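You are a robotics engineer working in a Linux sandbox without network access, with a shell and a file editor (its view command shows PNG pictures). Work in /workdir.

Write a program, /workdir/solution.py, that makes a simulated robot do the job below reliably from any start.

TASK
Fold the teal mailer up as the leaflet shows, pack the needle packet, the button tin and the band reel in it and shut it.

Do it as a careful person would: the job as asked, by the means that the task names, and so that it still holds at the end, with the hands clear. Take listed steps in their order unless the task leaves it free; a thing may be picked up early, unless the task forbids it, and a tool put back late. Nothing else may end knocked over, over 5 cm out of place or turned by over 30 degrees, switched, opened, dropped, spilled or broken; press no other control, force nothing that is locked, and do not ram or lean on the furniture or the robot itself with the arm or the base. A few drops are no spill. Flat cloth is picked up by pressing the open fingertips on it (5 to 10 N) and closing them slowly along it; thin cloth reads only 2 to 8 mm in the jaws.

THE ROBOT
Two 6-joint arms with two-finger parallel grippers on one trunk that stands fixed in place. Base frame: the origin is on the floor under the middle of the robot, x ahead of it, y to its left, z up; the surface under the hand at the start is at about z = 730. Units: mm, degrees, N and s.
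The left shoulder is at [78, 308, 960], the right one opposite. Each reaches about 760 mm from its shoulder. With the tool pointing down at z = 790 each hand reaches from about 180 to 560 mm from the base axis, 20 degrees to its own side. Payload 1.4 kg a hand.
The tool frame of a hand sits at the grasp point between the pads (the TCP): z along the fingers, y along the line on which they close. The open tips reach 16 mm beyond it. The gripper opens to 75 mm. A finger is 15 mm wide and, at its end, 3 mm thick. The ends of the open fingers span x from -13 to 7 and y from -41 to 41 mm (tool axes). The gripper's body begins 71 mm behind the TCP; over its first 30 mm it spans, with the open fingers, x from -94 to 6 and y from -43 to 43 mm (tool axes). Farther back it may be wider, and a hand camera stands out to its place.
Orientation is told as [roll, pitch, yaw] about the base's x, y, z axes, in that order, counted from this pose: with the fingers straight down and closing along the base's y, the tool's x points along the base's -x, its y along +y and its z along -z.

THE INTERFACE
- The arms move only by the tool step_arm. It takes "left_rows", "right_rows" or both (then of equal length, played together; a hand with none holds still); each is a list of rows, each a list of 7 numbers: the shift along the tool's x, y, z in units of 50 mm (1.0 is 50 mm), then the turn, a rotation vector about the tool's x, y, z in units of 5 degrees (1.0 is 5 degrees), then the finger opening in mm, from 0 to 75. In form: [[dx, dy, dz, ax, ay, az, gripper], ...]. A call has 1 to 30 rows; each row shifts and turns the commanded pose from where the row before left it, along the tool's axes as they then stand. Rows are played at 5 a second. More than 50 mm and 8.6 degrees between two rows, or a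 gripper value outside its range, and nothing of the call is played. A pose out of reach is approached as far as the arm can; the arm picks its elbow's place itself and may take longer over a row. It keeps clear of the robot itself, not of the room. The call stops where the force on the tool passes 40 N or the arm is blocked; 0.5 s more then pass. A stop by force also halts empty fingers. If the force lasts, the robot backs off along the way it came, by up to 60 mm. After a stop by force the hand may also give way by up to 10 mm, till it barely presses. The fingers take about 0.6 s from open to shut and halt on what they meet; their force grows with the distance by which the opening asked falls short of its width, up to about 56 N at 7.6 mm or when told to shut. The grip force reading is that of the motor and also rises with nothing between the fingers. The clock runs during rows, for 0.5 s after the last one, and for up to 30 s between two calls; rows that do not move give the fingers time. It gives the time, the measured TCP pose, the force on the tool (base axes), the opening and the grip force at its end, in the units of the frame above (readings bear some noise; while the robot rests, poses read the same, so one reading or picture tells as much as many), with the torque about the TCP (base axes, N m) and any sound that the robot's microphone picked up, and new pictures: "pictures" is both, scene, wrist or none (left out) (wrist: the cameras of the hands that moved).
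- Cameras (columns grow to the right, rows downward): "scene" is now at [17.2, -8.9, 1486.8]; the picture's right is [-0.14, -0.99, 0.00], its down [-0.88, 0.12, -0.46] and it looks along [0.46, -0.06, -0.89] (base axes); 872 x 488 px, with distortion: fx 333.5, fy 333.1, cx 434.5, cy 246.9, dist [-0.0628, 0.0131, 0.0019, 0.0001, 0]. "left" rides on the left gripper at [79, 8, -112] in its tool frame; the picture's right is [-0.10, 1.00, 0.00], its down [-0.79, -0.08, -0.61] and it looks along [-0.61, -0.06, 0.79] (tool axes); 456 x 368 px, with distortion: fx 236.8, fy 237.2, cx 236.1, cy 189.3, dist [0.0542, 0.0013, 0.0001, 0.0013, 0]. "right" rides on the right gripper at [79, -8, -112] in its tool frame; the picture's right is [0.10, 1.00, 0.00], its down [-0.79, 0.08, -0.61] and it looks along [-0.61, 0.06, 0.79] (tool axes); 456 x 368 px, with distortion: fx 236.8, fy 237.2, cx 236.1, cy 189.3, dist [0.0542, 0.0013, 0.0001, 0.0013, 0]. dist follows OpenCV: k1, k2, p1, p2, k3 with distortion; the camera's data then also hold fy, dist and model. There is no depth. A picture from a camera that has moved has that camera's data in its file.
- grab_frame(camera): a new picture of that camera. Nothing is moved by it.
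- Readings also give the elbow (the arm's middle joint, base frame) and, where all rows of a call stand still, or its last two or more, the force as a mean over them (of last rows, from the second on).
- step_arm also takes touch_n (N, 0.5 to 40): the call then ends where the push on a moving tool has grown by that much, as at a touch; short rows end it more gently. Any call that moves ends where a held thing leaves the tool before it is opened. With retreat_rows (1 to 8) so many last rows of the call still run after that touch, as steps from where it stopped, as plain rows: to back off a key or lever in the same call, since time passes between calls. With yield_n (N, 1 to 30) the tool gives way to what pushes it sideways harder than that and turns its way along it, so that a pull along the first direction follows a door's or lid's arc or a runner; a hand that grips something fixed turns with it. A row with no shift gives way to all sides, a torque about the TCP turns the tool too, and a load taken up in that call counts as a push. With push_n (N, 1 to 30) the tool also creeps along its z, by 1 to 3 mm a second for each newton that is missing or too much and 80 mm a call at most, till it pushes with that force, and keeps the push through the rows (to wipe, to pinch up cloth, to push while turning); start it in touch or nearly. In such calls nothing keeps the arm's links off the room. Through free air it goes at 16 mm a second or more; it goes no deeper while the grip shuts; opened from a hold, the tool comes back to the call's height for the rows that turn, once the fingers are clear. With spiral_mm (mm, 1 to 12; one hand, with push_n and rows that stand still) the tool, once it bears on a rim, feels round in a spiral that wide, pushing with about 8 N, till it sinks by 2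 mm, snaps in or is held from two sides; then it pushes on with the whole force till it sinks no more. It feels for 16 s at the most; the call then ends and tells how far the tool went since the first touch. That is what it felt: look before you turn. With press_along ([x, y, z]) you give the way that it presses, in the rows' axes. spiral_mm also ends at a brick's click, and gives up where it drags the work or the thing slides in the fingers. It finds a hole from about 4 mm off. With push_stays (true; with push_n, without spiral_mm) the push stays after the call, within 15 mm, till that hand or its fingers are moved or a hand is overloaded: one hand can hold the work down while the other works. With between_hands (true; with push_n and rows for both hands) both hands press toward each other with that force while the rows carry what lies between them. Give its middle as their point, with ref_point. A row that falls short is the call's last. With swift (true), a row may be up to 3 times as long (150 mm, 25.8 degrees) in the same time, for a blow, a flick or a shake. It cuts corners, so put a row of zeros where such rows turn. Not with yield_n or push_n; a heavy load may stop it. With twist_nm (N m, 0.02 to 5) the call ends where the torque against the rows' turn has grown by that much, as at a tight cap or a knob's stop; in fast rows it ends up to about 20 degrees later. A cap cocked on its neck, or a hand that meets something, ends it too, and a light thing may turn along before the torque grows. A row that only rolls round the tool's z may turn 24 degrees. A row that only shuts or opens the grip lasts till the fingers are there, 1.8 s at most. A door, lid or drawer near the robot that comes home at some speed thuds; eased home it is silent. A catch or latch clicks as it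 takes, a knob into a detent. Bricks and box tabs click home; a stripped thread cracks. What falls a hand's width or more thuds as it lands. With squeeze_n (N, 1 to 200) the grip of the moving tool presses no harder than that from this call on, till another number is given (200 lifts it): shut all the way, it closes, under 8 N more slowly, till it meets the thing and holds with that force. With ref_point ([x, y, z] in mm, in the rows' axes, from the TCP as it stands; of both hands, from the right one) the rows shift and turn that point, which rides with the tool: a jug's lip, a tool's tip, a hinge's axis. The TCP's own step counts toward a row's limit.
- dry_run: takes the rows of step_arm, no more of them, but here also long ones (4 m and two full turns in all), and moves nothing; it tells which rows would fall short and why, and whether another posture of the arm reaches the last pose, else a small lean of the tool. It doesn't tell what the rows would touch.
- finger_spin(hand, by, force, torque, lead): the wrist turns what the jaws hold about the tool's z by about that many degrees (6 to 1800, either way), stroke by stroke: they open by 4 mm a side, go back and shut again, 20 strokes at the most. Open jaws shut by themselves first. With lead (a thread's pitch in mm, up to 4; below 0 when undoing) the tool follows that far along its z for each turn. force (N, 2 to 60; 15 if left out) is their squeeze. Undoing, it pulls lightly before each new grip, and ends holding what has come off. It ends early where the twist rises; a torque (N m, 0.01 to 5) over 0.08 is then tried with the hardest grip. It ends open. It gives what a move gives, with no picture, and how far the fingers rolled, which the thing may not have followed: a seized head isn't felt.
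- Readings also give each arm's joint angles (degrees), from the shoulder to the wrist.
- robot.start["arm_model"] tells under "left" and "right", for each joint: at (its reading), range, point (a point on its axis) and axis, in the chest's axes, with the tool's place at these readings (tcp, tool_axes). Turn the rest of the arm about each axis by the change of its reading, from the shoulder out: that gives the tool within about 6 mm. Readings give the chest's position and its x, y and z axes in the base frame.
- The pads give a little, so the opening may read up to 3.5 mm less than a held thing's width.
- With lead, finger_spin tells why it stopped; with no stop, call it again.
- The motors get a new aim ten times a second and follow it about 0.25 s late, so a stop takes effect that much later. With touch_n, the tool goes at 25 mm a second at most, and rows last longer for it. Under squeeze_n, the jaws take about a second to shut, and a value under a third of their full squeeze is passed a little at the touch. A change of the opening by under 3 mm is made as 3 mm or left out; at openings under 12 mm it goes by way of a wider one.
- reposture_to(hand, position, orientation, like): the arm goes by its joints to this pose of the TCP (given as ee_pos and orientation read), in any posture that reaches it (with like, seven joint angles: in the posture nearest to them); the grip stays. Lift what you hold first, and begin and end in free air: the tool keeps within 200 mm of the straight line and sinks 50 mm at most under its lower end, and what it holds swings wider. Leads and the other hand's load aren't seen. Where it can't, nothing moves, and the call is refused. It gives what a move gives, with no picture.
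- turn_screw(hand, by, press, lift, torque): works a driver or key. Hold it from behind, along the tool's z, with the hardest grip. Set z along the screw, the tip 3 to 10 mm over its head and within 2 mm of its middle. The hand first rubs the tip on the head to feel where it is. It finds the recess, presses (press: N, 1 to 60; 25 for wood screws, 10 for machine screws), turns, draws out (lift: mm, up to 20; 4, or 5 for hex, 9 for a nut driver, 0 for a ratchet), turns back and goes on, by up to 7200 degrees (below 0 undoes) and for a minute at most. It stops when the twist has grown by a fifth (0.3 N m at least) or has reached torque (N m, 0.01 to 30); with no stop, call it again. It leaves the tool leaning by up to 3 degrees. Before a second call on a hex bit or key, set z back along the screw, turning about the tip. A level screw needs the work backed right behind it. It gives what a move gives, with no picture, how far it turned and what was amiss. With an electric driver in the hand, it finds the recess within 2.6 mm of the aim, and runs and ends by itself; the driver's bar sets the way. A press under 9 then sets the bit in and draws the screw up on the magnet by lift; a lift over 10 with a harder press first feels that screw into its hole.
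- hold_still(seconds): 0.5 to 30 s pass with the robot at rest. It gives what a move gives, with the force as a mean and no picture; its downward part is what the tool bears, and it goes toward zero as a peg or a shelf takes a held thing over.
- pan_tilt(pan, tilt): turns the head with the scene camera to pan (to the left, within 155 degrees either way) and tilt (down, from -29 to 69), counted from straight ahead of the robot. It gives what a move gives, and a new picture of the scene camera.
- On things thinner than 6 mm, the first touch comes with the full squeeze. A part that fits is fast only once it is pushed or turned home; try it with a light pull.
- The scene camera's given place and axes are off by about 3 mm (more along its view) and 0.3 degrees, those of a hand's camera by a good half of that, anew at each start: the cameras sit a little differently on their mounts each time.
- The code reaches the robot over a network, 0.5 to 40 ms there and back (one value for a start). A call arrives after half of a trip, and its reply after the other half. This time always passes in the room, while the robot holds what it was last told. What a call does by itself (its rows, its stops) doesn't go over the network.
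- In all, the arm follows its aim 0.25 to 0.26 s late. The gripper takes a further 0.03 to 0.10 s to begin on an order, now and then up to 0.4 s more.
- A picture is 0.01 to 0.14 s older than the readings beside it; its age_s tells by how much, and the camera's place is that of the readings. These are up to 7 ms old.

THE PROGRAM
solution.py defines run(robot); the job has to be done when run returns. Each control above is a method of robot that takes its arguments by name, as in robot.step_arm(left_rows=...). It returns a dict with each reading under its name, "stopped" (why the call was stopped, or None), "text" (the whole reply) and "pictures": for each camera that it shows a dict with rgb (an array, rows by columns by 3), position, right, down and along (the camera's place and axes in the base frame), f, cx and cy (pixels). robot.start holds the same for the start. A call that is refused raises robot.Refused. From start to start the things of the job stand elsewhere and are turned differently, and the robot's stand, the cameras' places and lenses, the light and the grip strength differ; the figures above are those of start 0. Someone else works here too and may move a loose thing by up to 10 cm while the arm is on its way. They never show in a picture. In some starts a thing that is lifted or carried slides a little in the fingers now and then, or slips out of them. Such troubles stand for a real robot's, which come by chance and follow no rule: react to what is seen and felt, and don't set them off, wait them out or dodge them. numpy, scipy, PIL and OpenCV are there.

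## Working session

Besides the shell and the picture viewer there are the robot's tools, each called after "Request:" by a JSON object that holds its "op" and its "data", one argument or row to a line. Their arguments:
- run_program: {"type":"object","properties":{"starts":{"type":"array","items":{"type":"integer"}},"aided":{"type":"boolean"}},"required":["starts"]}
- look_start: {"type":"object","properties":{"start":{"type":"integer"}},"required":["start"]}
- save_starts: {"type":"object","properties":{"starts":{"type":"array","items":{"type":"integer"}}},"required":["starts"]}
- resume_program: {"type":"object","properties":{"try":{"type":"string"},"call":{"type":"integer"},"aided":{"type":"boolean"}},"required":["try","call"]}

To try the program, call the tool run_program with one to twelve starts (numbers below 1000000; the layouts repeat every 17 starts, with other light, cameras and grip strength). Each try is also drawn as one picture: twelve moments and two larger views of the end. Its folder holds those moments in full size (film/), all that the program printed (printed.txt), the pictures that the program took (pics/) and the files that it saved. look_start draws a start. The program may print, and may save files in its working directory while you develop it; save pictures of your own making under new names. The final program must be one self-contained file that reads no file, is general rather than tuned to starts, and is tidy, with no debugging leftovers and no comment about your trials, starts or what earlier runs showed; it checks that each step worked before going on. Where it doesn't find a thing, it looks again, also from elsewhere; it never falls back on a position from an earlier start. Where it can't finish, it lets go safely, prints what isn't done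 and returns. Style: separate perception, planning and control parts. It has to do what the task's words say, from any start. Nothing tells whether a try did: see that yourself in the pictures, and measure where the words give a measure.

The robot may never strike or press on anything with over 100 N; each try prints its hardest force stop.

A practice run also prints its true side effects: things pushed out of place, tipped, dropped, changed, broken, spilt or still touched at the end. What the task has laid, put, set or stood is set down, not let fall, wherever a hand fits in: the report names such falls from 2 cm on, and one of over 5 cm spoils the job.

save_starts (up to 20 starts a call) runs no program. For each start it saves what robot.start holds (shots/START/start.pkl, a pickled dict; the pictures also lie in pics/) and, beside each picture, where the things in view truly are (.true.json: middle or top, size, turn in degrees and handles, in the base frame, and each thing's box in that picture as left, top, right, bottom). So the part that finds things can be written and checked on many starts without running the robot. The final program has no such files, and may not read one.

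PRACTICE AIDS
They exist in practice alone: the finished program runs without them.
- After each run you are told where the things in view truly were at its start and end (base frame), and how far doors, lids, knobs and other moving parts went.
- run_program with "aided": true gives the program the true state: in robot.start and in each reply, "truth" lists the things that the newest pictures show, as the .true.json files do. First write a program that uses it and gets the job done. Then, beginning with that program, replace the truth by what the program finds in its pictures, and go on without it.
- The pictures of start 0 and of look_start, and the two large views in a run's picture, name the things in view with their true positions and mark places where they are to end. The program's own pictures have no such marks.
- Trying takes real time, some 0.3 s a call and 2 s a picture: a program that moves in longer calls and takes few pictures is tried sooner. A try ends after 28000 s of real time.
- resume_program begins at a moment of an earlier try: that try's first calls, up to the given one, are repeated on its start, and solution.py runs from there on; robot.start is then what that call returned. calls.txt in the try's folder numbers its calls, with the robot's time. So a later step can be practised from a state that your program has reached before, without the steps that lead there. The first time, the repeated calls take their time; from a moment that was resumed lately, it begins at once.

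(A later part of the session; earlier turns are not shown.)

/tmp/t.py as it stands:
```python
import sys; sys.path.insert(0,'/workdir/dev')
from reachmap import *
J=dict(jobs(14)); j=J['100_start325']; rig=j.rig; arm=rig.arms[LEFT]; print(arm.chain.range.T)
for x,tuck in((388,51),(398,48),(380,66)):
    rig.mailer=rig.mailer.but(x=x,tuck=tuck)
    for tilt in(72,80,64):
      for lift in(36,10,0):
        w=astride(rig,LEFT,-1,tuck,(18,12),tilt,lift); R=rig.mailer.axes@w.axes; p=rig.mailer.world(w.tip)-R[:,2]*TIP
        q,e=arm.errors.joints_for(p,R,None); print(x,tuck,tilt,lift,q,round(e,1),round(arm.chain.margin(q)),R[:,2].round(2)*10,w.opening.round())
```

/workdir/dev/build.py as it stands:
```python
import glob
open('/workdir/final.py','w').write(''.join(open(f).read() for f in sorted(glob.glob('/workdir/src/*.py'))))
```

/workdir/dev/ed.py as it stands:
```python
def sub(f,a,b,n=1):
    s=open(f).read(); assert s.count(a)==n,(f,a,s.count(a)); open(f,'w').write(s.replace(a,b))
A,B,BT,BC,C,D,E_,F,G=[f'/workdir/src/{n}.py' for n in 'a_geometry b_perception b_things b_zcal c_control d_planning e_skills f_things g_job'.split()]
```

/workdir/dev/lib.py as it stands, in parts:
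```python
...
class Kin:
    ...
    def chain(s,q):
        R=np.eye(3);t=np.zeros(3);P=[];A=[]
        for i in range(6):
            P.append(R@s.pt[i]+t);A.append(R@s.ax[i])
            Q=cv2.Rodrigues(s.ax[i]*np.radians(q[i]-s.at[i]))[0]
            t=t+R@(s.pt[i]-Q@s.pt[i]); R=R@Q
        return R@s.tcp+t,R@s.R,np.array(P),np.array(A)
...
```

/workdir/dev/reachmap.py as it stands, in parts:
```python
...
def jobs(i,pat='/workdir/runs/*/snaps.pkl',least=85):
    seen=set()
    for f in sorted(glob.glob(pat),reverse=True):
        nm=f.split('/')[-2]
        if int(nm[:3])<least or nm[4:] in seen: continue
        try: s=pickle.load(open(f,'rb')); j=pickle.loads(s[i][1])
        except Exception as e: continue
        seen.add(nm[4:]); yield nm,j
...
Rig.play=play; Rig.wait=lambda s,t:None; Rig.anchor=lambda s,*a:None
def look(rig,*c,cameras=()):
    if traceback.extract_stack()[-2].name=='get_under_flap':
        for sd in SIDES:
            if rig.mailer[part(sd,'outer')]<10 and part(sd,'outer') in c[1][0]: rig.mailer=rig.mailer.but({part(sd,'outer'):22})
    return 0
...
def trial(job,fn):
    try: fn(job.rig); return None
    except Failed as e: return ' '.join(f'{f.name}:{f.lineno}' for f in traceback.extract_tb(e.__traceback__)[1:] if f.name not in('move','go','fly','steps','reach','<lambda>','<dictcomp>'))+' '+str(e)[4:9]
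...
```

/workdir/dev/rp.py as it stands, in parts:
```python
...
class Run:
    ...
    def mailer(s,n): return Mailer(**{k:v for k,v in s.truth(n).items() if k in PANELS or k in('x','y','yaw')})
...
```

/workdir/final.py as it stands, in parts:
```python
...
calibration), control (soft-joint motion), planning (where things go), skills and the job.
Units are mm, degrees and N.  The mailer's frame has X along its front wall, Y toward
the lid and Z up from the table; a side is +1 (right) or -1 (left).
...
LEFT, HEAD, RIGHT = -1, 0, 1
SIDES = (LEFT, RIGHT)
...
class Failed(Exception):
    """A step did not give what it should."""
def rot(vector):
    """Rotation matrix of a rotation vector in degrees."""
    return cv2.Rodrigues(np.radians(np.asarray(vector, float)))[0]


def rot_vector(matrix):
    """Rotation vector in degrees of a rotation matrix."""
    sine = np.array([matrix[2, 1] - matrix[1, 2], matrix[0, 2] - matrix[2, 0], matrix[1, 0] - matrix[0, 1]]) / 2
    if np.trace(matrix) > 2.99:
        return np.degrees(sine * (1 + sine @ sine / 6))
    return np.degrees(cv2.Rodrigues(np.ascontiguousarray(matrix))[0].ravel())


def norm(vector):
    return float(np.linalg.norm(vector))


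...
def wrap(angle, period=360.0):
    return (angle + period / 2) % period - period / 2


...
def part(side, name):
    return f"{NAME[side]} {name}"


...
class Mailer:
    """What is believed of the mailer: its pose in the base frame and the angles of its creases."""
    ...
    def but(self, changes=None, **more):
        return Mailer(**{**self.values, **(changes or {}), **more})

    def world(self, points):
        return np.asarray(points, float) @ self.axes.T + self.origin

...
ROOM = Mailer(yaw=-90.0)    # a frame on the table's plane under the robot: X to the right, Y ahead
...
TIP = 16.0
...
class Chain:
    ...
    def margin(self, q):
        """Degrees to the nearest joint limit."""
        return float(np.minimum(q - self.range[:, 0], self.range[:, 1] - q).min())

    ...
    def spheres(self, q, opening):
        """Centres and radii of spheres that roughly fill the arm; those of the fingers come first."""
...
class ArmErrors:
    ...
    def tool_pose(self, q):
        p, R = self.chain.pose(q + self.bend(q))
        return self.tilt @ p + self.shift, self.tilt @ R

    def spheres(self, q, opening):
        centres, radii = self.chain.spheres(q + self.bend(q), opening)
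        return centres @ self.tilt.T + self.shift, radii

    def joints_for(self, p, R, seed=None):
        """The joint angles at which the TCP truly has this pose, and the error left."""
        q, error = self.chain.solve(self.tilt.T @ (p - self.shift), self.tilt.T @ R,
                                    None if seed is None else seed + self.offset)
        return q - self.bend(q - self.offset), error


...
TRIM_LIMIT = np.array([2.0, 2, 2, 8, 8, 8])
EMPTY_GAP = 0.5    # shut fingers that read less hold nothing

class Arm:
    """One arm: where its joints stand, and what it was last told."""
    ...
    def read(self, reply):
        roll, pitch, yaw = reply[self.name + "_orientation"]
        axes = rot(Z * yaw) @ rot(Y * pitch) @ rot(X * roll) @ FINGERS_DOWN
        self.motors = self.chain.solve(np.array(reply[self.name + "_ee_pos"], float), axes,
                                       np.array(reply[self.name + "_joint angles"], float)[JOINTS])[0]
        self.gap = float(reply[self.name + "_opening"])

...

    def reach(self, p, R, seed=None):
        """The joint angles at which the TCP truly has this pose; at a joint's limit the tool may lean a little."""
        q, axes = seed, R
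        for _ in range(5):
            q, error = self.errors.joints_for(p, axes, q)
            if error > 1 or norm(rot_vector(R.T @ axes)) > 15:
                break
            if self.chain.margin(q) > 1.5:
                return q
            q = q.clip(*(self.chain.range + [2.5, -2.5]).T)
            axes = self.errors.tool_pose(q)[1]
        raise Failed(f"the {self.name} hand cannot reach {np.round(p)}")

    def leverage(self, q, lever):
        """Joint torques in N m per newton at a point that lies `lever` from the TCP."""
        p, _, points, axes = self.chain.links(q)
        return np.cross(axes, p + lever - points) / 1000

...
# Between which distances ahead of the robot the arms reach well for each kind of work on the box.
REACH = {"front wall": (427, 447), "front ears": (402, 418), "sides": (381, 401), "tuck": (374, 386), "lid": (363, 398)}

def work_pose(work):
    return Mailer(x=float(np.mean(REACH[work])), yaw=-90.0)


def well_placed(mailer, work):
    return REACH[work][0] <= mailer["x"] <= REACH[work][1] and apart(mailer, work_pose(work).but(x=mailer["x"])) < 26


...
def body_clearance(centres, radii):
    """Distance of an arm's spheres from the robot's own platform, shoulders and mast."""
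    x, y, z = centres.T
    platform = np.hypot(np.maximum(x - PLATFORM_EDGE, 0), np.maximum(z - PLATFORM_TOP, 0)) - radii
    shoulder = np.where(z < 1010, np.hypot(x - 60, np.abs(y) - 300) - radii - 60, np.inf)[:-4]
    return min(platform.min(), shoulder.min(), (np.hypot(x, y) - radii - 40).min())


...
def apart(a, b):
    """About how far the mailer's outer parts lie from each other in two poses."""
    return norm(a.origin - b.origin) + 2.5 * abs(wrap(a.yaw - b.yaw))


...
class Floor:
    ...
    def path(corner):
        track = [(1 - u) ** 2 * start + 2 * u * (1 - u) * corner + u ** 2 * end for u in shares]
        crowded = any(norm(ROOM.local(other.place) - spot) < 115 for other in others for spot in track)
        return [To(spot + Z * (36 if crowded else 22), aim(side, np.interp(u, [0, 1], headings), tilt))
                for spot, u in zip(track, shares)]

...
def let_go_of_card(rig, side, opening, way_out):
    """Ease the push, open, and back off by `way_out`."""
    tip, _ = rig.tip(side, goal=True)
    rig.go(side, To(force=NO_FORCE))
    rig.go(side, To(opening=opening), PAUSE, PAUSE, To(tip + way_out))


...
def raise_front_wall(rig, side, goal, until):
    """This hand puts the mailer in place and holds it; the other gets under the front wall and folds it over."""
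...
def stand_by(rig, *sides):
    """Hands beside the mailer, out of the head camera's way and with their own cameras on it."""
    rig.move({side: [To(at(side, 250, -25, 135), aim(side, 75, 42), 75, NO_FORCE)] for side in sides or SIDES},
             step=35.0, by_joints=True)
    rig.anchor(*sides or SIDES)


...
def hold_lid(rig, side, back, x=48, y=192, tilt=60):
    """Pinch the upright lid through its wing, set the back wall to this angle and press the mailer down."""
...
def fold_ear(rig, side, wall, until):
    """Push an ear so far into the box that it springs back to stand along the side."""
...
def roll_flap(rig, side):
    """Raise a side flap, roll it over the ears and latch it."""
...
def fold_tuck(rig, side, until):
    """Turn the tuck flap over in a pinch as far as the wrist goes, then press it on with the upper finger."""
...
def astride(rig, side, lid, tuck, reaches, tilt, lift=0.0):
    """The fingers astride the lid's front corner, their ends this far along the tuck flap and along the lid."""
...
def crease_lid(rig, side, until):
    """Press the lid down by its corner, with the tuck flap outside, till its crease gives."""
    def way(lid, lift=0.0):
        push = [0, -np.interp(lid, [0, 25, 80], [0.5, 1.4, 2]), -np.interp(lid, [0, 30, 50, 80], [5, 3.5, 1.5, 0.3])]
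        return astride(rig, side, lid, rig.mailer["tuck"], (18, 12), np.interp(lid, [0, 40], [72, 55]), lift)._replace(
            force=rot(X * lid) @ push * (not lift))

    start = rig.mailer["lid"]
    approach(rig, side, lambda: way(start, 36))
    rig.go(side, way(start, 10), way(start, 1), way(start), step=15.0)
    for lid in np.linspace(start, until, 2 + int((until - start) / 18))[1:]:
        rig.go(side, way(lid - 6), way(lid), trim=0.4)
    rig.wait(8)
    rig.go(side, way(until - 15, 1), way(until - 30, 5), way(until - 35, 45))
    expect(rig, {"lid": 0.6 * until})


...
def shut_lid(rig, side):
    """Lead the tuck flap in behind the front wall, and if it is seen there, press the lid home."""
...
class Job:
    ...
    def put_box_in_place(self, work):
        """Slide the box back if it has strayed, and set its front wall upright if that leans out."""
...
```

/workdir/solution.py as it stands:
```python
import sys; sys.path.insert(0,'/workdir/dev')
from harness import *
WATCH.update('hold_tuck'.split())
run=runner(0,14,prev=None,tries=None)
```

```bash
cd /workdir; sed -i 's/w.opening.round()/round(w.opening)/' /tmp/t.py; python3 /tmp/t.py
```

```text
[[-148.  -88.    2.  -88.    2. -118.]
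 [ 173.  118.  175.   88.  178.  118.]]
388 51 72 36 [ 17.3  77.2  21.   89.4  11.2 -32.2] 12.2 -1 [-2.9 -9.4 -1.5] 28
388 51 72 10 [ 17.9  67.2  43.5  73.4  11.1 -28.6] 0.0 9 [-2.9 -9.4 -1.5] 28
388 51 72 0 [ 18.2  63.5  51.9  66.8  11.1 -26.7] 0.0 9 [-2.9 -9.4 -1.5] 28
388 51 80 36 [16.5 52.5 77.8  2.1  9.8 22.3] 0.0 8 [-1.8 -9.8 -0.9] 28
388 51 80 10 [17.2 49.6 88.  -8.4 10.3 25.6] 0.0 8 [-1.8 -9.8 -0.9] 28
388 51 80 0 [ 17.4  48.7  91.5 -12.2  10.5  26.8] 0.0 9 [-1.8 -9.8 -0.9] 28
388 51 64 36 [ 18.3  89.9  -4.5 122.   16.7 -51.4] 54.7 -34 [-4.1 -8.9 -2.2] 28
388 51 64 10 [ 19.   83.8  10.2 113.7  16.5 -51.5] 36.6 -26 [-4.1 -8.9 -2.2] 28
388 51 64 0 [ 19.2  81.4  16.  109.8  16.3 -50.9] 27.4 -22 [-4.1 -8.9 -2.2] 28
398 48 72 36 [ 16.9  81.7  12.5  91.2  10.6 -28.4] 15.2 -3 [-3.  -9.4 -1.4] 29
398 48 72 10 [ 17.5  79.5  19.7  89.7  10.7 -31.5] 0.0 -2 [-3.  -9.4 -1.4] 29
398 48 72 0 [ 17.8  70.8  38.1  78.   10.6 -29.7] 0.0 9 [-3.  -9.4 -1.4] 29
398 48 80 36 [16.2 55.5 72.5  5.5  9.2 23. ] 0.0 7 [-1.8 -9.8 -0.8] 29
398 48 80 10 [16.8 52.  83.5 -5.5  9.7 26.6] 0.0 8 [-1.8 -9.8 -0.8] 29
398 48 80 0 [17.1 50.9 87.3 -9.5  9.9 27.9] 0.0 8 [-1.8 -9.8 -0.8] 29
398 48 64 36 [ 17.9  73.8  30.3 107.5  16.4 -53.8] 70.2 -19 [-4.1 -8.9 -2.1] 29
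398 48 64 10 [ 18.6  88.6   2.1 121.3  16.2 -54.1] 49.5 -33 [-4.1 -8.9 -2.1] 29
398 48 64 0 [ 18.8  85.8   8.6 116.8  16.1 -53.2] 42.0 -29 [-4.1 -8.9 -2.1] 29
380 66 72 36 [ 17.9  61.4  48.   65.8  13.5 -28.7] 0.0 12 [-2.7 -9.4 -1.9] 27
380 66 72 10 [ 18.6  55.1  64.1  52.8  13.6 -25.4] 0.0 12 [-2.7 -9.4 -1.9] 27
380 66 72 0 [ 18.8  53.3  69.1  48.3  13.7 -24. ] 0.0 12 [-2.7 -9.4 -1.9] 27
380 66 80 36 [17.1 47.  84.7  0.9 11.8 13. ] 0.0 10 [-1.6 -9.8 -1.1] 27
380 66 80 10 [17.7 45.2 93.4 -8.4 12.3 15.6] 0.0 10 [-1.6 -9.8 -1.1] 27
380 66 80 0 [ 18.   44.7  96.4 -11.9  12.5  16.5] 0.0 10 [-1.6 -9.8 -1.1] 27
380 66 64 36 [ 19.   80.3   8.9 106.5  18.9 -48.3] 27.3 -19 [-3.7 -8.9 -2.8] 27
380 66 64 10 [ 19.7  77.7  16.8  99.7  18.7 -46.7] 0.0 -12 [-3.7 -8.9 -2.8] 27
380 66 64 0 [ 19.9  69.   35.5  88.8  18.6 -45.8] 0.0 -1 [-3.7 -8.9 -2.8] 27
```

```bash
cd /workdir; cat > /tmp/t.py <<'E'
import sys,glob,pickle; sys.path.insert(0,'/workdir/dev')
import numpy as np
np.set_printoptions(precision=0,suppress=True,linewidth=200)
for f in sorted(glob.glob('runs/100*/log.pkl')):
    L=pickle.load(open(f,'rb'))['log']
    out=[]
    for e in L:
        if e['call']=='step_arm':
            for h in('left','right'):
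                q=np.array(e['r'][h+'_joint angles']); out.append((q[5],h,e['n'],e['where'][-40:],q))
    out.sort(key=lambda o:o[0]); print(f[5:17],out[0][1:])
    for e in L:
        if 'crease_lid' in e['where'] and e['call']=='step_arm' and f[14:17] in('326',): print('   ',e['n'],e['where'][-16:],np.array(e['r']['left_joint angles']),e['info'][-1][1],e['info'][-1][2])
    del L
E
python3 /tmp/t.py
```

```text
100_start317 ('left', 570, 'shut:2409 crease_lid:1964 approach:1452', array([ 17.,  64.,   0.,  46.,  70.,  10., -33.]))
100_start323 ('left', 569, 'shut:2409 crease_lid:1964 approach:1452', array([ 17.,  54.,   0.,  62.,  51.,  12., -27.]))
100_start324 ('left', 616, 'shut:2409 crease_lid:1964 approach:1452', array([ 16.,  65.,   0.,  42.,  73.,   9., -38.]))
100_start325 ('left', 169, 'front_wall:2302 raise_front_wall:1651', array([ 10.,  53.,   0.,  50.,  61.,  18., -51.]))
100_start326 ('left', 567, 'shut:2409 crease_lid:1964 approach:1452', array([ 17.,  71.,   0.,  32.,  84.,  10., -38.]))
    567 64 approach:1452 [ 17.  71.   0.  32.  84.  10. -38.] [-1. -2.  0.] [ 1.  2. -0.]
    569  crease_lid:1965 [ 18.  56.   0.  66.  56.  12. -29.] [-1. -5. -9.] [-1. -1. -3.]
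    570  crease_lid:1967 [ 20.  44.   0.  81.  47.  20. -41.] [-3.  2. -7.] [-1. -1. -3.]
    571  crease_lid:1967 [ 25.  31.   0.  98.  33.  32. -45.] [-2.  8. -0.] [-0. -1. -2.]
    572  crease_lid:1967 [ 30.  19.   0. 119.  10.  42. -45.] [2. 1. 5.] [ 0. -0. -2.]
    573  crease_lid:1967 [ 36.  15.   0. 140. -20.  52. -47.] [ 2. -4.  1.] [-0. -0. -1.]
    575  crease_lid:1969 [ 24.  30.   0.  89.  45.  31. -47.] [-1. -2. -3.] [-1. -0.  1.]
100_start327 ('left', 571, 'shut:2409 crease_lid:1964 approach:1452', array([ 18.,  52.,   0.,  64.,  48.,  14., -26.]))
```

```bash
cd /workdir/dev; python3 - <<'E'
from ed import *
sub(E_,'''    """Press the lid down by its corner, with the tuck flap outside, till its crease gives."""
    def way(lid, lift=0.0):
        push = [0, -np.interp(lid, [0, 25, 80], [0.5, 1.4, 2]), -np.interp(lid, [0, 30, 50, 80], [5, 3.5, 1.5, 0.3])]
        return astride(rig, side, lid, rig.mailer["tuck"], (18, 12), np.interp(lid, [0, 40], [72, 55]), lift)._replace(
            force=rot(X * lid) @ push * (not lift))
''','''    """Press the lid down by its corner, with the tuck flap outside, till its crease gives.

    The less that flap is folded, the flatter the hand has to begin for its wrist to stay in range.
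    """
    def way(lid, lift=0.0):
        tuck = rig.mailer["tuck"]
        tilt = np.interp(lid, [0, 40], [np.interp(tuck, [48, 72], [77, 72]), 55])
        push = [0, -np.interp(lid, [0, 25, 80], [0.5, 1.4, 2]), -np.interp(lid, [0, 30, 50, 80], [5, 3.5, 1.5, 0.3])]
        return astride(rig, side, lid, tuck, (18, 12), tilt, lift)._replace(force=rot(X * lid) @ push * (not lift))
''')
E
cd /workdir; python3 dev/build.py; cat > dev/reachall.py <<'E'
import sys; sys.path.insert(0,'/workdir/dev')
from reachmap import *
rng=np.random.default_rng(int(sys.argv[2]) if len(sys.argv)>2 else 0); U=rng.uniform
def pose(work):
    while True:
        m=Mailer(x=U(*REACH[work]),y=U(-26,26),yaw=-90+U(-10,10))
        if well_placed(m,work): return dict(x=m['x'],y=m['y'],yaw=m['yaw'])
def loose(): return dict(x=U(345,470),y=U(-48,48),yaw=-90+U(-13,13))
def cycle(side,grip,fold,st):
    def f(r):
        stand_by(r); rel=grip(r,side); fold(r,-side,st); let_go_of_card(r,side,*rel); stand_by(r)
    return f
P=functools.partial
def cases(i):
    if i==3: return {'back':U(79,92),'front':rng.choice([0,0,0,U(26,83)])},lambda j:(lambda r:raise_front_wall(r,j.lead,work_pose('front wall'),rng.choice([146,149,152])))
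    if i in(4,5,6,7):
        side=SIDES[i%2]; wall='front' if i<6 else 'back'; ch={part(side,wall+' ear'):rng.choice([U(-45,5),U(5,79)]),'back':U(79,92),'front':U(84,91),**(pose('sides') if i>5 else loose())}
        return ch,lambda j:cycle(-side,P(hold_front_wall,work='front ears') if i<6 else P(hold_lid,back=86),lambda r,s,u:fold_ear(r,s,wall,u),rng.choice([143,149,155]))
    if i in(8,9):
        side=SIDES[i%2]; return {**pose('sides'),'back':U(83,92)},lambda j:cycle(-side,P(hold_lid,back=90),lambda r,s,u:roll_flap(r,s),0)
    if i==11: return {**pose('tuck'),'lid':U(-3,3),'tuck':rng.choice([U(-3,3),U(-3,3),U(30,48)])},lambda j:cycle(LEFT,P(hold_lid,back=90,x=69,y=165,tilt=70),fold_tuck,rng.choice([108,116]))
    if i in(12,13):
        side=SIDES[i%2]; return {**pose('lid'),'lid':U(-4,4),'tuck':U(47,80),part(side,'wing'):rng.choice([U(-3,3),U(70,89)])},lambda j:cycle(-side,P(hold_tuck,force=5),fold_wing,rng.choice([155,161,166]))
    if i==14: return {**pose('lid'),'lid':U(-5,rng.choice([4,30])),'tuck':U(46,80)},lambda j:(lambda r:(stand_by(r),crease_lid(r,LEFT,68),stand_by(r)))
    if i==15: return {**pose('lid'),'x':U(355,402),'lid':U(31,55),'tuck':U(46,83)},lambda j:(lambda r:(stand_by(r),shut_lid(r,LEFT),stand_by(r)))
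    if i==16: return {**loose(),'lid':U(55,87),'tuck':U(84,100)},lambda j:(lambda r:(stand_by(r),shut_lid(r,LEFT),stand_by(r)))
    if i==17: return {**loose(),'front':U(70,91)},lambda j:(lambda r:(stand_by(r),j.put_box_in_place(rng.choice(['sides','tuck','lid']))))
for i in map(int,sys.argv[1].split(',')):
    J=list(jobs(min(i,14))); bad=collections.defaultdict(list); N=0
    for n,j in J:
        for _ in range(10):
            k=copy.deepcopy(j); ch,mk=cases(i); k.rig.mailer=k.rig.mailer.but(ch); N+=1
            e=trial(k,mk(k))
            if e: bad[e].append(n[-3:]+str(np.array(list(ch.values())).round().astype(int)))
    print(i,N,list(ch)); [print('   ',len(v),e,' '.join(v[:4])) for e,v in bad.items()]; sys.stdout.flush()
E
(python3 dev/reachall.py 3,4,5,6,7,8,9 > /tmp/r1.txt 2>&1 &) ; python3 dev/reachall.py 11,12,13,14,15,16,17; sleep 20; cat /tmp/r1.txt
```

```text
11 160 ['x', 'y', 'yaw', 'lid', 'tuck']
12 160 ['x', 'y', 'yaw', 'lid', 'tuck', 'left wing']
    10 f:11 hold_tuck:1888 approach:1452 right 327[392 -10 -93   3  77  72] 327[375   6 -89   4  74   1] 326[370  -6 -93   4  67   2] 326[371   2 -98   2  69  70]
    1 f:11 fold_wing:1930 left  325[397   3 -98  -1  79  -3]
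13 160 ['x', 'y', 'yaw', 'lid', 'tuck', 'right wing']
    12 f:11 hold_tuck:1888 approach:1452 left  327[385   7 -83   3  65  80] 323[364  -8 -89   3  79  74] 317[366   6 -88  -2  80  -3] 318[389 -20 -88   4  78  -3]
    3 f:11 fold_wing:1930 right 325[392   2 -82  -1  74   0] 325[392   3 -82  -3  66   2] 324[393  -3 -81   1  51   0]
    1 f:11 let_go_of_card:1479 left  250[370   5 -84   4  65  -2]
14 160 ['x', 'y', 'yaw', 'lid', 'tuck']
    7 crease_lid:1968 approach:1452 left  325[394   1 -94   0  56] 325[390  -3 -96  -3  47] 323[392   9 -96  -2  47] 323[371   1 -98  -4  71]
15 160 ['x', 'y', 'yaw', 'lid', 'tuck']
    4 shut_lid:2021 tuck_in:2002 approach:1452 left  327[367   8 -95  32  49] 327[376   1 -97  32  54] 326[390   3 -97  34  55] 242[400  -8 -95  32  48]
    1 shut_lid:2021 tuck_in:2010 right 324[374   4 -82  33  49]
16 160 ['x', 'y', 'yaw', 'lid', 'tuck']
17 160 ['x', 'y', 'yaw', 'front']
3 180 ['back', 'front']
    134 raise_front_wall:1669 require:1437 finge 327[87  0] 327[79  0] 327[87  0] 327[91  0]
4 180 ['left front ear', 'back', 'front', 'x', 'y', 'yaw']
5 170 ['right front ear', 'back', 'front', 'x', 'y', 'yaw']
6 170 ['left back ear', 'back', 'front', 'x', 'y', 'yaw']
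    3 f:11 hold_lid:1748 approach:1452 right 324[  5  84  88 398   2 -82] 324[ 19  82  88 392   7 -84] 324[-11  82  88 398   3 -82]
    1 f:11 fold_ear:1774 left  244[-43  80  88 399   2 -97]
7 170 ['right back ear', 'back', 'front', 'x', 'y', 'yaw']
    4 f:11 fold_ear:1774 right 325[-34  81  89 387  -9 -86] 324[-16  83  84 382  -6 -83] 246[-36  80  85 399  -2 -84] 244[-23  88  87 394  -1 -82]
    1 f:11 hold_lid:1748 approach:1452 left  248[ 53  79  85 399   4 -96]
8 170 ['x', 'y', 'yaw', 'back']
    1 f:11 hold_lid:1748 approach:1452 right 324[390  -5 -82  84]
9 170 ['x', 'y', 'yaw', 'back']
```

```bash
cd /workdir; sed -n 1,22p src/a_geometry.py; grep -n "class ArmErrors" -A45 src/*.py | cut -d- -f3- | cut -c1-150; grep -n "least_squares\|\.reach(" src/*.py | cut -c1-140
```

```text
"""Fold the teal mailer, pack the three things into it and shut it.

Parts: geometry (card and arm models), perception (model fits to pictures, arm
calibration), control (soft-joint motion), planning (where things go), skills and the job.
Units are mm, degrees and N.  The mailer's frame has X along its front wall, Y toward
the lid and Z up from the table; a side is +1 (right) or -1 (left).
"""
import collections
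import functools
import itertools
import re

import cv2
import numpy as np
from scipy.optimize import least_squares

# ----------------------------------------------------------------------------- geometry

TABLE = 730.0
X, Y, Z = np.eye(3)
NO_FORCE = np.zeros(3)
LEFT, HEAD, RIGHT = -1, 0, 1
src/b_zcal.py:3:class ArmErrors:
    """How an arm truly stands at given joint angles.

    The values are six joint offsets, a shift and a tilt of the whole arm, and a shift and a turn
    of its camera's seat.  The shift counts from the TCP's place in the usual posture.
    """

    MEAN = np.array([0, 0, 0.2, -0.5, -0.6, 0, 0, 0, 0, 0, -1, 0, 0, 0, 0, 0, -0.15, 0])
    SPREAD = np.array([0.8, 0.4, 0.4, 2.5, 2, 2.2, 3.5, 3, 2, 0.3, 0.35, 0.2, 2, 1.5, 1.5, 0.2, 0.2, 0.15])
    SAG = np.array([0, 0.06, 0.07, 0.38, 1.0, 0])
    USUAL = np.array([0.0, 25, 80, 72, 90, 0])

    def __init__(self, chain, values=MEAN):
        self.chain, self.offset, self.seat = chain, values[:6], values[12:]
        self.tilt, self.shift = rot(values[9:12]), np.zeros(3)
        self.shift = chain.pose(self.USUAL)[0] + values[6:9] - self.tool_pose(self.USUAL)[0]

    def bend(self, q):
        return self.offset + self.SAG * self.chain.gravity(q)

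    def tool_pose(self, q):
        p, R = self.chain.pose(q + self.bend(q))
        return self.tilt @ p + self.shift, self.tilt @ R

    def spheres(self, q, opening):
        centres, radii = self.chain.spheres(q + self.bend(q), opening)
        return centres @ self.tilt.T + self.shift, radii

    def joints_for(self, p, R, seed=None):
        """The joint angles at which the TCP truly has this pose, and the error left."""
        q, error = self.chain.solve(self.tilt.T @ (p - self.shift), self.tilt.T @ R,
                                    None if seed is None else seed + self.offset)
        return q - self.bend(q - self.offset), error


Shot = collections.namedtuple("Shot", "camera joints seat")
Shot.__doc__ = "How a picture was taken: `seat` is the camera's told place and axes, for a hand's in tool axes."


class Calibration:
    """The errors of both arms and of the head camera, found from pictures of the flat blank."""

    MEAN = np.r_[ArmErrors.MEAN, ArmErrors.MEAN, np.zeros(6)]
    SPREAD = np.r_[ArmErrors.SPREAD, ArmErrors.SPREAD, 3, 3, 7, 0.3, 0.3, 0.3]
    MODEL_NOISE = np.diag([0.3, 0.3, 0.3, 0.06, 0.06, 0.06]) ** 2

src/a_geometry.py:15:from scipy.optimize import least_squares
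src/b_zcal.py:86:        return unpack(least_squares(misfit, start, max_nfev=8).x)
src/c_control.py:162:                q_from, q_to = q, arm.reach(frame.world(way.tip) - R @ arm.finger(finger, way.opening), R)
src/c_control.py:171:                    q = arm.reach(frame.world(now.tip + (way.tip - now.tip) * u) - lever, R, q)
src/d_planning.py:89:        q = arm.reach(ROOM.world(way.tip) - R[:, 2] * TIP, R)
```

```bash
cd /workdir/dev; cp ../final.py final_100.py; python3 - <<'E'
from ed import *
s=open(C).read(); a=s.index('    def reach(self'); b=s.index('    def leverage(')
s=s[:a]+'''    def reach(self, p, R, seed=None):
        """The joint angles at which the TCP truly has this pose; at a joint's limit the tool leans as little as will do."""
        q, error = self.errors.joints_for(p, R, seed)
        if error < 1 and self.chain.margin(q) > 1.5:
            return q

        def miss(joints):
            p_now, R_now = self.errors.tool_pose(joints)
            return np.r_[5 * (p_now - p), rot_vector(R.T @ R_now)]

        low, high = self.chain.range[:, 0] + LEAN_MARGIN[0], self.chain.range[:, 1] - LEAN_MARGIN[1]
        fit = least_squares(miss, (q if error < 1 else self.goal).clip(low, high), bounds=(low, high), max_nfev=60)
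        if norm(fit.fun) > MOST_LEAN:
            raise Failed(f"the {self.name} hand cannot reach {np.round(p)}")
        return fit.x

'''+s[b:]
s=s.replace('''EMPTY_GAP = 0.5''','''MOST_LEAN = 15.0    # degrees by which the tool may lean off a pose that the joints cannot take
LEAN_MARGIN = np.array([[2.5, 2.5, 20, 2.5, 6, 2.5], [2.5] * 6])    # what it then keeps from the lower and upper limits
EMPTY_GAP = 0.5''')
open(C,'w').write(s)
sub(D,'''    try:
        q = arm.reach(ROOM.world(way.tip) - R[:, 2] * TIP, R)
    except Failed:
        return None
    easy = arm.chain.margin(q) > 8 and q[2] > 20 and body_clearance(*arm.errors.spheres(q, way.opening)) > clearance
    return q if easy else None
''','''    q, error = arm.errors.joints_for(ROOM.world(way.tip) - R[:, 2] * TIP, R)
    easy = error < 1 and arm.chain.margin(q) > 8 and q[2] > 20
    return q if easy and body_clearance(*arm.errors.spheres(q, way.opening)) > clearance else None
''')
E
cd /workdir; python3 dev/build.py; cat > /tmp/t.py <<'E'
import sys,time; sys.path.insert(0,'/workdir/dev')
from reachmap import *
import final_100 as O
new=Arm.reach; rows=[]
def both(s,p,R,seed=None):
    t=time.time(); q=new(s,p,R,seed); t=time.time()-t
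    ln=norm(rot_vector(R.T@s.errors.tool_pose(q)[1]))
    if ln>.3:
        try: o=O.Arm.reach(s,p,R,seed); lo=norm(rot_vector(R.T@s.errors.tool_pose(o)[1]))
        except O.Failed: o=q*0; lo=-1
        print(traceback.extract_stack()[-5].lineno,q.round(),round(ln,1),'|',o.round(),round(lo,1),round(t,2))
    return q
Arm.reach=both
for n,j in list(jobs(11))[2:5]:
    print(n); r=j.rig; r.mailer=r.mailer.but(x=380); stand_by(r); hold_lid(r,LEFT,90,69,165,70); fold_tuck(r,RIGHT,108)
E
python3 /tmp/t.py | head -50
```

```text
100_start325
100_start324
100_start323
1911 [ 25.  24. 162. -85.  48. -77.] 0.7 | [ 25.  22. 161. -81.  48. -76.] 2.6 0.01
1911 [ 25.  25. 162. -85.  47. -78.] 0.6 | [ 25.  23. 162. -82.  48. -77.] 2.0 0.01
1911 [ 25.  26. 162. -85.  47. -78.] 1.2 | [ 25.  22. 161. -79.  48. -77.] 4.0 0.01
1911 [ 25.  27. 161. -85.  47. -78.] 0.3 | [ 25.  25. 161. -84.  47. -78.] 1.2 0.01
1911 [ 25.  28. 161. -85.  47. -79.] 0.8 | [ 25.  25. 161. -81.  47. -78.] 2.8 0.01
```

```bash
cd /workdir/dev; python3 - <<'E'
from ed import *
s=open(C).read(); a=s.index('    def reach(self'); b=s.index('    def leverage(')
s=s[:a]+'''    def reach(self, p, R, seed=None):
        """The joint angles at which the TCP truly has this pose; at a joint's limit the tool leans as little as will do."""
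        def miss(joints):
            p_now, R_now = self.errors.tool_pose(joints)
            return np.r_[5 * (p_now - p), rot_vector(R.T @ R_now)]

        low, high = self.chain.range[:, 0] + LIMIT_MARGIN, self.chain.range[:, 1] - LIMIT_MARGIN
        q, error = self.errors.joints_for(p, R, seed)
        if error < 1 and (low < q).all() and (q < high).all():
            return q
        fit = least_squares(miss, (q if error < 1 else self.goal).clip(low, high), bounds=(low, high), max_nfev=60)
        if norm(fit.fun) > MOST_LEAN:
            raise Failed(f"the {self.name} hand cannot reach {np.round(p)}")
        return fit.x

'''+s[b:]
s=s.replace('''LEAN_MARGIN = np.array([[2.5, 2.5, 20, 2.5, 6, 2.5], [2.5] * 6])    # what it then keeps from the lower and upper limits
''','''LIMIT_MARGIN = np.array([3.0, 3, 8, 3, 4, 3])    # degrees that each joint keeps from its limits
''')
open(C,'w').write(s)
E
cd /workdir; python3 dev/build.py; python3 /tmp/t.py | head -30; sed -i "s/^def look(rig,\*c,cameras=()):/def look(rig,*c,cameras=()):\n    if traceback.extract_stack()[-2].name=='raise_front_wall' and len(c)>1 and rig.mailer['front']<5 and max(x['front'] for x in c[1])>60: rig.mailer=rig.mailer.but(front=46)/" dev/reachmap.py; (python3 dev/reachall.py 3,4,5,6,7,8,9 > /tmp/r1.txt 2>&1 &) ; python3 dev/reachall.py 11,12,13,14,15,16,17; sleep 30; cat /tmp/r1.txt
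```

```text
100_start325
100_start324
100_start323
1910 [ 25.  24. 162. -85.  48. -77.] 0.9 | [ 25.  22. 161. -81.  48. -76.] 2.6 0.01
1910 [ 25.  25. 162. -85.  47. -78.] 0.6 | [ 25.  23. 162. -83.  48. -77.] 1.5 0.01
1910 [ 25.  26. 162. -85.  47. -78.] 1.1 | [ 25.  23. 161. -80.  48. -77.] 3.5 0.01
1910 [ 25.  26. 161. -85.  47. -79.] 0.3 | [ 25.  27. 161. -86.  47. -78.] 0.0 0.01
1910 [ 25.  27. 161. -85.  47. -79.] 0.8 | [ 25.  26. 161. -82.  47. -78.] 2.3 0.01
11 160 ['x', 'y', 'yaw', 'lid', 'tuck']
12 160 ['x', 'y', 'yaw', 'lid', 'tuck', 'left wing']
    2 f:11 hold_tuck:1889 approach:1453 right 326[363  -8 -97   0  77  77] 227[ 376    0 -100    2   77   83]
13 160 ['x', 'y', 'yaw', 'lid', 'tuck', 'right wing']
    1 f:11 hold_tuck:1889 approach:1453 left  226[379  -1 -80   0  79  -3]
14 160 ['x', 'y', 'yaw', 'lid', 'tuck']
15 160 ['x', 'y', 'yaw', 'lid', 'tuck']
16 160 ['x', 'y', 'yaw', 'lid', 'tuck']
17 160 ['x', 'y', 'yaw', 'front']
3 180 ['back', 'front']
4 180 ['left front ear', 'back', 'front', 'x', 'y', 'yaw']
5 170 ['right front ear', 'back', 'front', 'x', 'y', 'yaw']
6 170 ['left back ear', 'back', 'front', 'x', 'y', 'yaw']
7 170 ['right back ear', 'back', 'front', 'x', 'y', 'yaw']
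8 170 ['x', 'y', 'yaw', 'back']
9 170 ['x', 'y', 'yaw', 'back']
```

```bash
cd /workdir/dev; python3 - <<'E'
from ed import *
sub(D,'''    return REACH[work][0] <= mailer["x"] <= REACH[work][1] and apart(mailer, work_pose(work).but(x=mailer["x"])) < 26
''','''    near, far = REACH[work]
    return near <= mailer["x"] <= far and abs(mailer["y"]) + 4 * abs(wrap(mailer.yaw + 90)) < 26
''')
E
cd /workdir; python3 dev/build.py; cat > /tmp/t.py <<'E'
import sys,glob,pickle; sys.path.insert(0,'/workdir/dev')
import numpy as np
np.set_printoptions(precision=0,suppress=True,linewidth=200)
for f in sorted(glob.glob('runs/100*/log.pkl')):
    L=pickle.load(open(f,'rb'))['log']; print(f)
    top=sorted([(round(np.linalg.norm(e['r'][h+'_wrist_force'])),e['n'],h[0],e['where'].split()[-1]) for e in L if e['call']=='step_arm' for h in('left','right')],reverse=True)[:5]; print(top)
    for e in L:
        if 'drag' in e['where'] and e['call']=='step_arm' and f[14:17] in('326',): print('   ',e['n'],e['where'][-10:],*[f"{np.array(e['r'][h+'_joint angles'])} {np.array(e['r'][h+'_wrist_force'])} {np.array(e['r'][h+'_ee_pos'])}" for h in('right',)],e.get('info',{}).get(1,[0,0,0])[1:3])
    del L
E
python3 /tmp/t.py
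```

```text
runs/100_start317/log.pkl
[(25, 207, 'l', 'sweep:1635'), (25, 184, 'l', 'sweep:1635'), (25, 175, 'l', 'raise_front_wall:1660'), (25, 152, 'l', 'press_wall_over:1558'), (24, 208, 'l', 'raise_front_wall:1682')]
runs/100_start323/log.pkl
[(25, 196, 'r', 'sweep:1635'), (25, 195, 'r', 'sweep:1635'), (24, 197, 'r', 'raise_front_wall:1682'), (24, 193, 'r', 'press_wall_over:1562'), (24, 191, 'r', 'press_wall_over:1558')]
runs/100_start324/log.pkl
[(26, 439, 'r', 'latch_flap:1866'), (26, 176, 'r', 'finish_back_wall:1596'), (26, 171, 'l', 'press_wall_over:1558'), (26, 164, 'r', 'sweep:1587'), (26, 163, 'r', 'sweep:1587')]
runs/100_start325/log.pkl
[(27, 207, 'l', 'raise_front_wall:1682'), (27, 203, 'l', 'press_wall_over:1562'), (27, 202, 'l', 'press_wall_over:1558'), (27, 199, 'l', 'press_wall_over:1558'), (27, 196, 'l', 'sweep:1635')]
runs/100_start326/log.pkl
[(27, 208, 'l', 'sweep:1635'), (26, 209, 'l', 'raise_front_wall:1682'), (26, 207, 'l', 'sweep:1635'), (26, 205, 'l', 'press_wall_over:1562'), (26, 204, 'l', 'press_wall_over:1558')]
    61  drag:1487 [30. 39.  0. 95. 22. 93.  3.] [-4. -2.  0.] [467. -74. 802.] (array([-1., -4., -1.]), array([-0., -0.,  1.]))
    63  drag:1491 [30. 45.  0. 97. 13. 93.  4.] [1. 1. 8.] [466. -73. 754.] (array([-3., -1.,  1.]), array([ 0., -1., -5.]))
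    64  drag:1495 [ 25.  36.   0. 114.   6.  92.  -1.] [-2. -1.  2.] [ 433. -130.  755.] [0, 0]
    77  drag:1487 [ 27.  33.   0. 105.  20.  93.   2.] [-2. -1.  1.] [ 440. -114.  801.] (array([-0., -1., -1.]), array([-0., -0.,  0.]))
    79  drag:1491 [ 27.  40.   0. 107.  11.  93.   2.] [-1. -0.  8.] [ 439. -113.  753.] (array([-1.,  1.,  1.]), array([ 0.,  0., -6.]))
    80  drag:1495 [ 22.  34.   0. 117.   7.  91.  -2.] [1. 1. 5.] [ 418. -156.  753.] (array([-2., -2.,  1.]), array([ 0.,  0., -6.]))
    81  drag:1497 [ 22.  27.   0. 114.  16.  91.  -2.] [ 1.  0. -2.] [ 423. -156.  802.] (array([-0.,  0., -1.]), array([ 0., -0.,  1.]))
runs/100_start327/log.pkl
[(25, 193, 'r', 'sweep:1635'), (25, 191, 'r', 'press_wall_over:1562'), (25, 188, 'r', 'press_wall_over:1558'), (25, 178, 'r', 'sweep:1635'), (24, 195, 'r', 'raise_front_wall:1682')]
```

```bash
cd /workdir; python3 dev/stub2.py 0 14 8 2 13; python3 -m pyflakes final.py 2>&1 | head; awk 'length>130' final.py | wc -l; grep -n -i -E "start [0-9]|trial|debug|TODO|runs?/|truth" final.py; cp final.py solution.py; cp final.py dev/solution_101.py; python3 -c "import solution"
```

```text
8 435 886; 2 421 876; 13 426 896; 
take_by_tuck:1612 approach:1454 l:left wing=4@10/22s2
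<lambda>:2344 fold_ear:1776 l:leaflet=-17@6/7s8 r:leaflet=-17@6/7s8
<lambda>:2344 fold_ear:1778 l:leaflet=-10@0/2s8 r:leaflet=-10@0/2s8
fold_till:2334 fold_tuck:1911 r:joint=3@0/2s8
fold_till:2334 fold_tuck:1914 r:joint=5@0/9s8
python3.13: No module named pyflakes
2
```

Request:
{"op": "run_program", "data": {
  "starts": [328,329,330,331,332,333,334,335,336,337,338,339],
  "aided": false
}}

```text
start 328: the program ran to its end; ended at 1158 s after 623 calls; force stops 0; side effects: none; picture: runs/101_start328/film.png
truly, at the start (base frame, mm): teal mailer middle [407.0, 7.0, 731.0], turned -65.0 degrees; needle packet middle [602.0, -166.0, 738.0], turned 145.0 degrees; teal mailer inside top [410.0, 8.0, 733.0], turned -65.0 degrees; button tin middle [417.0, 273.0, 738.0], turned 78.0 degrees; band reel middle [289.0, -283.0, 738.0], turned -112.0 degrees; teal mailer left outer wall middle [354.0, 120.0, 731.0], turned to -0.0 degrees (shut 90.0, open 0.0); teal mailer left wall top middle [340.0, 152.0, 731.0], turned to 0.0 degrees (shut 90.0, open 0.0); teal mailer left front ear middle [283.0, 75.0, 731.0], turned to -0.0 degrees (shut 90.0, open 0.0); teal mailer left inner wall middle [325.0, 183.0, 731.0], turned to 0.0 degrees (shut 90.0, open 0.0); teal mailer left back ear middle [435.0, 145.0, 731.0], turned to 0.0 degrees (shut 90.0, open 0.0); teal mailer right front ear middle [378.0, -132.0, 731.0], turned to -0.0 degrees (shut 90.0, open 0.0); teal mailer front wall middle [329.0, -29.0, 731.0], turned to 0.0 degrees (shut 90.0, open 0.0); teal mailer back wall middle [484.0, 42.0, 731.0], turned to -0.0 degrees (shut 90.0, open 0.0); teal mailer right outer wall middle [459.0, -107.0, 731.0], turned to -0.0 degrees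 (shut 90.0, open 0.0); teal mailer right wall top middle [473.0, -139.0, 731.0], turned to 0.0 degrees (shut 90.0, open 0.0); teal mailer right inner wall middle [488.0, -170.0, 731.0], turned to 0.0 degrees (shut 90.0, open 0.0)
truly, at the end (base frame, mm): frame riser middle [315.0, 516.0, 737.0], turned 90.0 degrees; wing nut middle [385.0, 516.0, 739.0], turned 16.0 degrees; frame riser middle [315.0, 574.0, 737.0], turned 90.0 degrees; wing nut middle [385.0, 574.0, 739.0], turned 4.0 degrees; frame riser middle [315.0, 632.0, 737.0], turned 90.0 degrees; wing nut middle [385.0, 632.0, 739.0], turned -8.0 degrees; heddle block middle [475.0, 615.0, 751.0], turned -84.0 degrees; teal mailer right wall top middle [377.0, -94.0, 795.0], turned to 80.7 degrees (shut 90.0, open 0.0); teal mailer left wall top middle [374.0, 86.0, 795.0], turned to 80.7 degrees (shut 90.0, open 0.0); teal mailer right outer wall middle [377.0, -98.0, 763.0], turned to 89.6 degrees (shut 90.0, open 0.0); teal mailer right inner wall middle [377.0, -90.0, 765.0], turned to 98.6 degrees (shut 90.0, open 0.0); teal mailer left outer wall middle [374.0, 89.0, 763.0], turned to 89.6 degrees (shut 90.0, open 0.0); teal mailer left inner wall middle [374.0, 82.0, 765.0], turned to 98.6 degrees (shut 90.0, open 0.0); wound shuttle middle [560.0, 605.0, 739.0], turned -93.0 degrees; heddle block middle [475.0, 680.0, 751.0], turned -96.0 degrees; teal mailer lid middle [376.0, -4.0, 792.0], turned to 91.3 degrees (shut 90.0, open 0.0)
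truly, parts that move: teal mailer left outer wall turns from 90 (shut) to 0 (open) degrees: -0 at the start, -2.7 to 90.4 on the way, 89.6 at the end; teal mailer left wall top turns from 90 (shut) to 0 (open) degrees: 0 at the start, -0.7 to 98.1 on the way, 80.7 at the end; teal mailer left front ear turns from 90 (shut) to 0 (open) degrees: -0 at the start, -32.5 to 145.3 on the way, 89.5 at the end; teal mailer left inner wall turns from 90 (shut) to 0 (open) degrees: 0 at the start, -0.1 to 110.7 on the way, 98.6 at the end; teal mailer left back ear turns from 90 (shut) to 0 (open) degrees: 0 at the start, -35.7 to 143.3 on the way, 89.5 at the end; teal mailer right front ear turns from 90 (shut) to 0 (open) degrees: -0 at the start, -32.5 to 146.7 on the way, 89.5 at the end; teal mailer front wall turns from 90 (shut) to 0 (open) degrees: 0 at the start, 0 to 150.4 on the way, 89.2 at the end; teal mailer back wall turns from 90 (shut) to 0 (open) degrees: -0 at the start, -0 to 150.5 on the way, 91.2 at the end
the disc is not in the hand; trying again
The mailer is folded, packed and shut.

start 329: the program ran to its end; ended at 1187 s after 633 calls; force stops 0; side effects: none; picture: runs/101_start329/film.png
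truly, at the start (base frame, mm): teal mailer middle [444.0, -151.0, 731.0], turned -117.0 degrees; needle packet middle [560.0, -476.0, 738.0], turned -171.0 degrees; teal mailer inside top [447.0, -153.0, 733.0], turned -117.0 degrees; button tin middle [403.0, 163.0, 738.0], turned 164.0 degrees; band reel middle [397.0, -455.0, 738.0], turned -138.0 degrees; teal mailer front wall middle [368.0, -112.0, 731.0], turned to 0.0 degrees (shut 90.0, open 0.0); teal mailer left front ear middle [420.0, -11.0, 731.0], turned to -0.0 degrees (shut 90.0, open 0.0); teal mailer right front ear middle [317.0, -214.0, 731.0], turned to -0.0 degrees (shut 90.0, open 0.0); teal mailer left outer wall middle [500.0, -39.0, 731.0], turned to -0.0 degrees (shut 90.0, open 0.0); teal mailer left wall top middle [516.0, -8.0, 731.0], turned to 0.0 degrees (shut 90.0, open 0.0); teal mailer left inner wall middle [532.0, 22.0, 731.0], turned to 0.0 degrees (shut 90.0, open 0.0); teal mailer right outer wall middle [387.0, -262.0, 731.0], turned to -0.0 degrees (shut 90.0, open 0.0); teal mailer right wall top middle [371.0, -293.0, 731.0], turned to 0.0 degrees (shut 90.0, open 0.0); teal mailer back wall middle [520.0, -190.0, 731.0], turned to -0.0 degrees (shut 90.0, open 0.0); teal mailer right inner wall middle [356.0, -324.0, 731.0], turned to 0.0 degrees (shut 90.0, open 0.0); teal mailer left back ear middle [570.0, -87.0, 731.0], turned to 0.0 degrees (shut 90.0, open 0.0)
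truly, at the end (base frame, mm): frame riser middle [365.0, 416.0, 737.0], turned 90.0 degrees; frame riser middle [365.0, 474.0, 737.0], turned 90.0 degrees; wing nut middle [435.0, 416.0, 739.0], turned 16.0 degrees; wing nut middle [435.0, 474.0, 739.0], turned 4.0 degrees; frame riser middle [365.0, 532.0, 737.0], turned 90.0 degrees; wing nut middle [435.0, 532.0, 739.0], turned -8.0 degrees; heddle block middle [525.0, 515.0, 751.0], turned -84.0 degrees; heddle block middle [525.0, 580.0, 751.0], turned -96.0 degrees; teal mailer right wall top middle [385.0, -91.0, 795.0], turned to 82.4 degrees (shut 90.0, open 0.0); teal mailer left wall top middle [386.0, 89.0, 795.0], turned to 82.7 degrees (shut 90.0, open 0.0); teal mailer right outer wall middle [385.0, -95.0, 763.0], turned to 89.6 degrees (shut 90.0, open 0.0); teal mailer left outer wall middle [386.0, 92.0, 763.0], turned to 89.6 degrees (shut 90.0, open 0.0); wound shuttle middle [610.0, 505.0, 739.0], turned -93.0 degrees; teal mailer right inner wall middle [385.0, -88.0, 764.0], turned to 96.9 degrees (shut 90.0, open 0.0); teal mailer left inner wall middle [386.0, 85.0, 764.0], turned to 96.5 degrees (shut 90.0, open 0.0); teal mailer lid middle [386.0, -1.0, 792.0], turned to 91.3 degrees (shut 90.0, open 0.0)
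truly, parts that move: teal mailer front wall turns from 90 (shut) to 0 (open) degrees: 0 at the start, -0.8 to 149.8 on the way, 89.2 at the end; teal mailer left front ear turns from 90 (shut) to 0 (open) degrees: -0 at the start, -30.4 to 148.6 on the way, 89.5 at the end; teal mailer right front ear turns from 90 (shut) to 0 (open) degrees: -0 at the start, -30.4 to 147.1 on the way, 89.5 at the end; teal mailer left outer wall turns from 90 (shut) to 0 (open) degrees: -0 at the start, -0.2 to 90.4 on the way, 89.6 at the end; teal mailer left wall top turns from 90 (shut) to 0 (open) degrees: 0 at the start, -0.7 to 98.2 on the way, 82.7 at the end; teal mailer left inner wall turns from 90 (shut) to 0 (open) degrees: 0 at the start, 0 to 109.5 on the way, 96.5 at the end; teal mailer right outer wall turns from 90 (shut) to 0 (open) degrees: -0 at the start, -3.2 to 90.4 on the way, 89.6 at the end; teal mailer right wall top turns from 90 (shut) to 0 (open) degrees: 0 at the start, -0.8 to 98.1 on the way, 82.4 at the end
stopped in row 1 (right hand): the held thing left the tool; the commanded pose is now the measured one; trying again
The mailer is folded, packed and shut.

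start 330: the program ran to its end; ended at 1172 s after 626 calls; force stops 0; side effects: none; picture: runs/101_start330/film.png
truly, at the start (base frame, mm): teal mailer middle [401.0, -153.0, 731.0], turned -123.0 degrees; needle packet middle [411.0, -441.0, 738.0], turned -73.0 degrees; teal mailer inside top [404.0, -155.0, 733.0], turned -123.0 degrees; button tin middle [241.0, 167.0, 738.0], turned -178.0 degrees; band reel middle [273.0, -414.0, 738.0], turned -67.0 degrees; wing nut middle [335.0, 466.0, 739.0], turned 16.0 degrees; wing nut middle [335.0, 524.0, 739.0], turned 4.0 degrees; frame riser middle [265.0, 466.0, 737.0], turned 90.0 degrees; teal mailer right inner wall middle [294.0, -315.0, 731.0], turned to 0.0 degrees (shut 90.0, open 0.0); heddle block middle [425.0, 565.0, 751.0], turned -84.0 degrees; teal mailer right wall top middle [313.0, -286.0, 731.0], turned to 0.0 degrees (shut 90.0, open 0.0); frame riser middle [265.0, 524.0, 737.0], turned 90.0 degrees; teal mailer right outer wall middle [332.0, -257.0, 731.0], turned to -0.0 degrees (shut 90.0, open 0.0); wound shuttle middle [510.0, 555.0, 739.0], turned -93.0 degrees; wing nut middle [335.0, 582.0, 739.0], turned -8.0 degrees; teal mailer right back ear middle [408.0, -294.0, 731.0], turned to 0.0 degrees (shut 90.0, open 0.0)
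truly, at the end (base frame, mm): wing nut middle [335.0, 466.0, 739.0], turned 16.0 degrees; frame riser middle [265.0, 466.0, 737.0], turned 90.0 degrees; wing nut middle [335.0, 524.0, 739.0], turned 4.0 degrees; frame riser middle [265.0, 524.0, 737.0], turned 90.0 degrees; heddle block middle [425.0, 565.0, 751.0], turned -84.0 degrees; wing nut middle [335.0, 582.0, 739.0], turned -8.0 degrees; frame riser middle [265.0, 582.0, 737.0], turned 90.0 degrees; wound shuttle middle [510.0, 555.0, 739.0], turned -93.0 degrees; heddle block middle [425.0, 630.0, 751.0], turned -96.0 degrees; teal mailer right wall top middle [390.0, -95.0, 795.0], turned to 81.3 degrees (shut 90.0, open 0.0); teal mailer left wall top middle [395.0, 85.0, 795.0], turned to 80.2 degrees (shut 90.0, open 0.0); teal mailer right outer wall middle [390.0, -99.0, 763.0], turned to 89.6 degrees (shut 90.0, open 0.0); teal mailer right inner wall middle [390.0, -91.0, 765.0], turned to 97.9 degrees (shut 90.0, open 0.0); teal mailer left outer wall middle [396.0, 88.0, 763.0], turned to 89.6 degrees (shut 90.0, open 0.0); teal mailer left inner wall middle [395.0, 81.0, 765.0], turned to 99.1 degrees (shut 90.0, open 0.0); teal mailer lid middle [393.0, -5.0, 792.0], turned to 91.5 degrees (shut 90.0, open 0.0)
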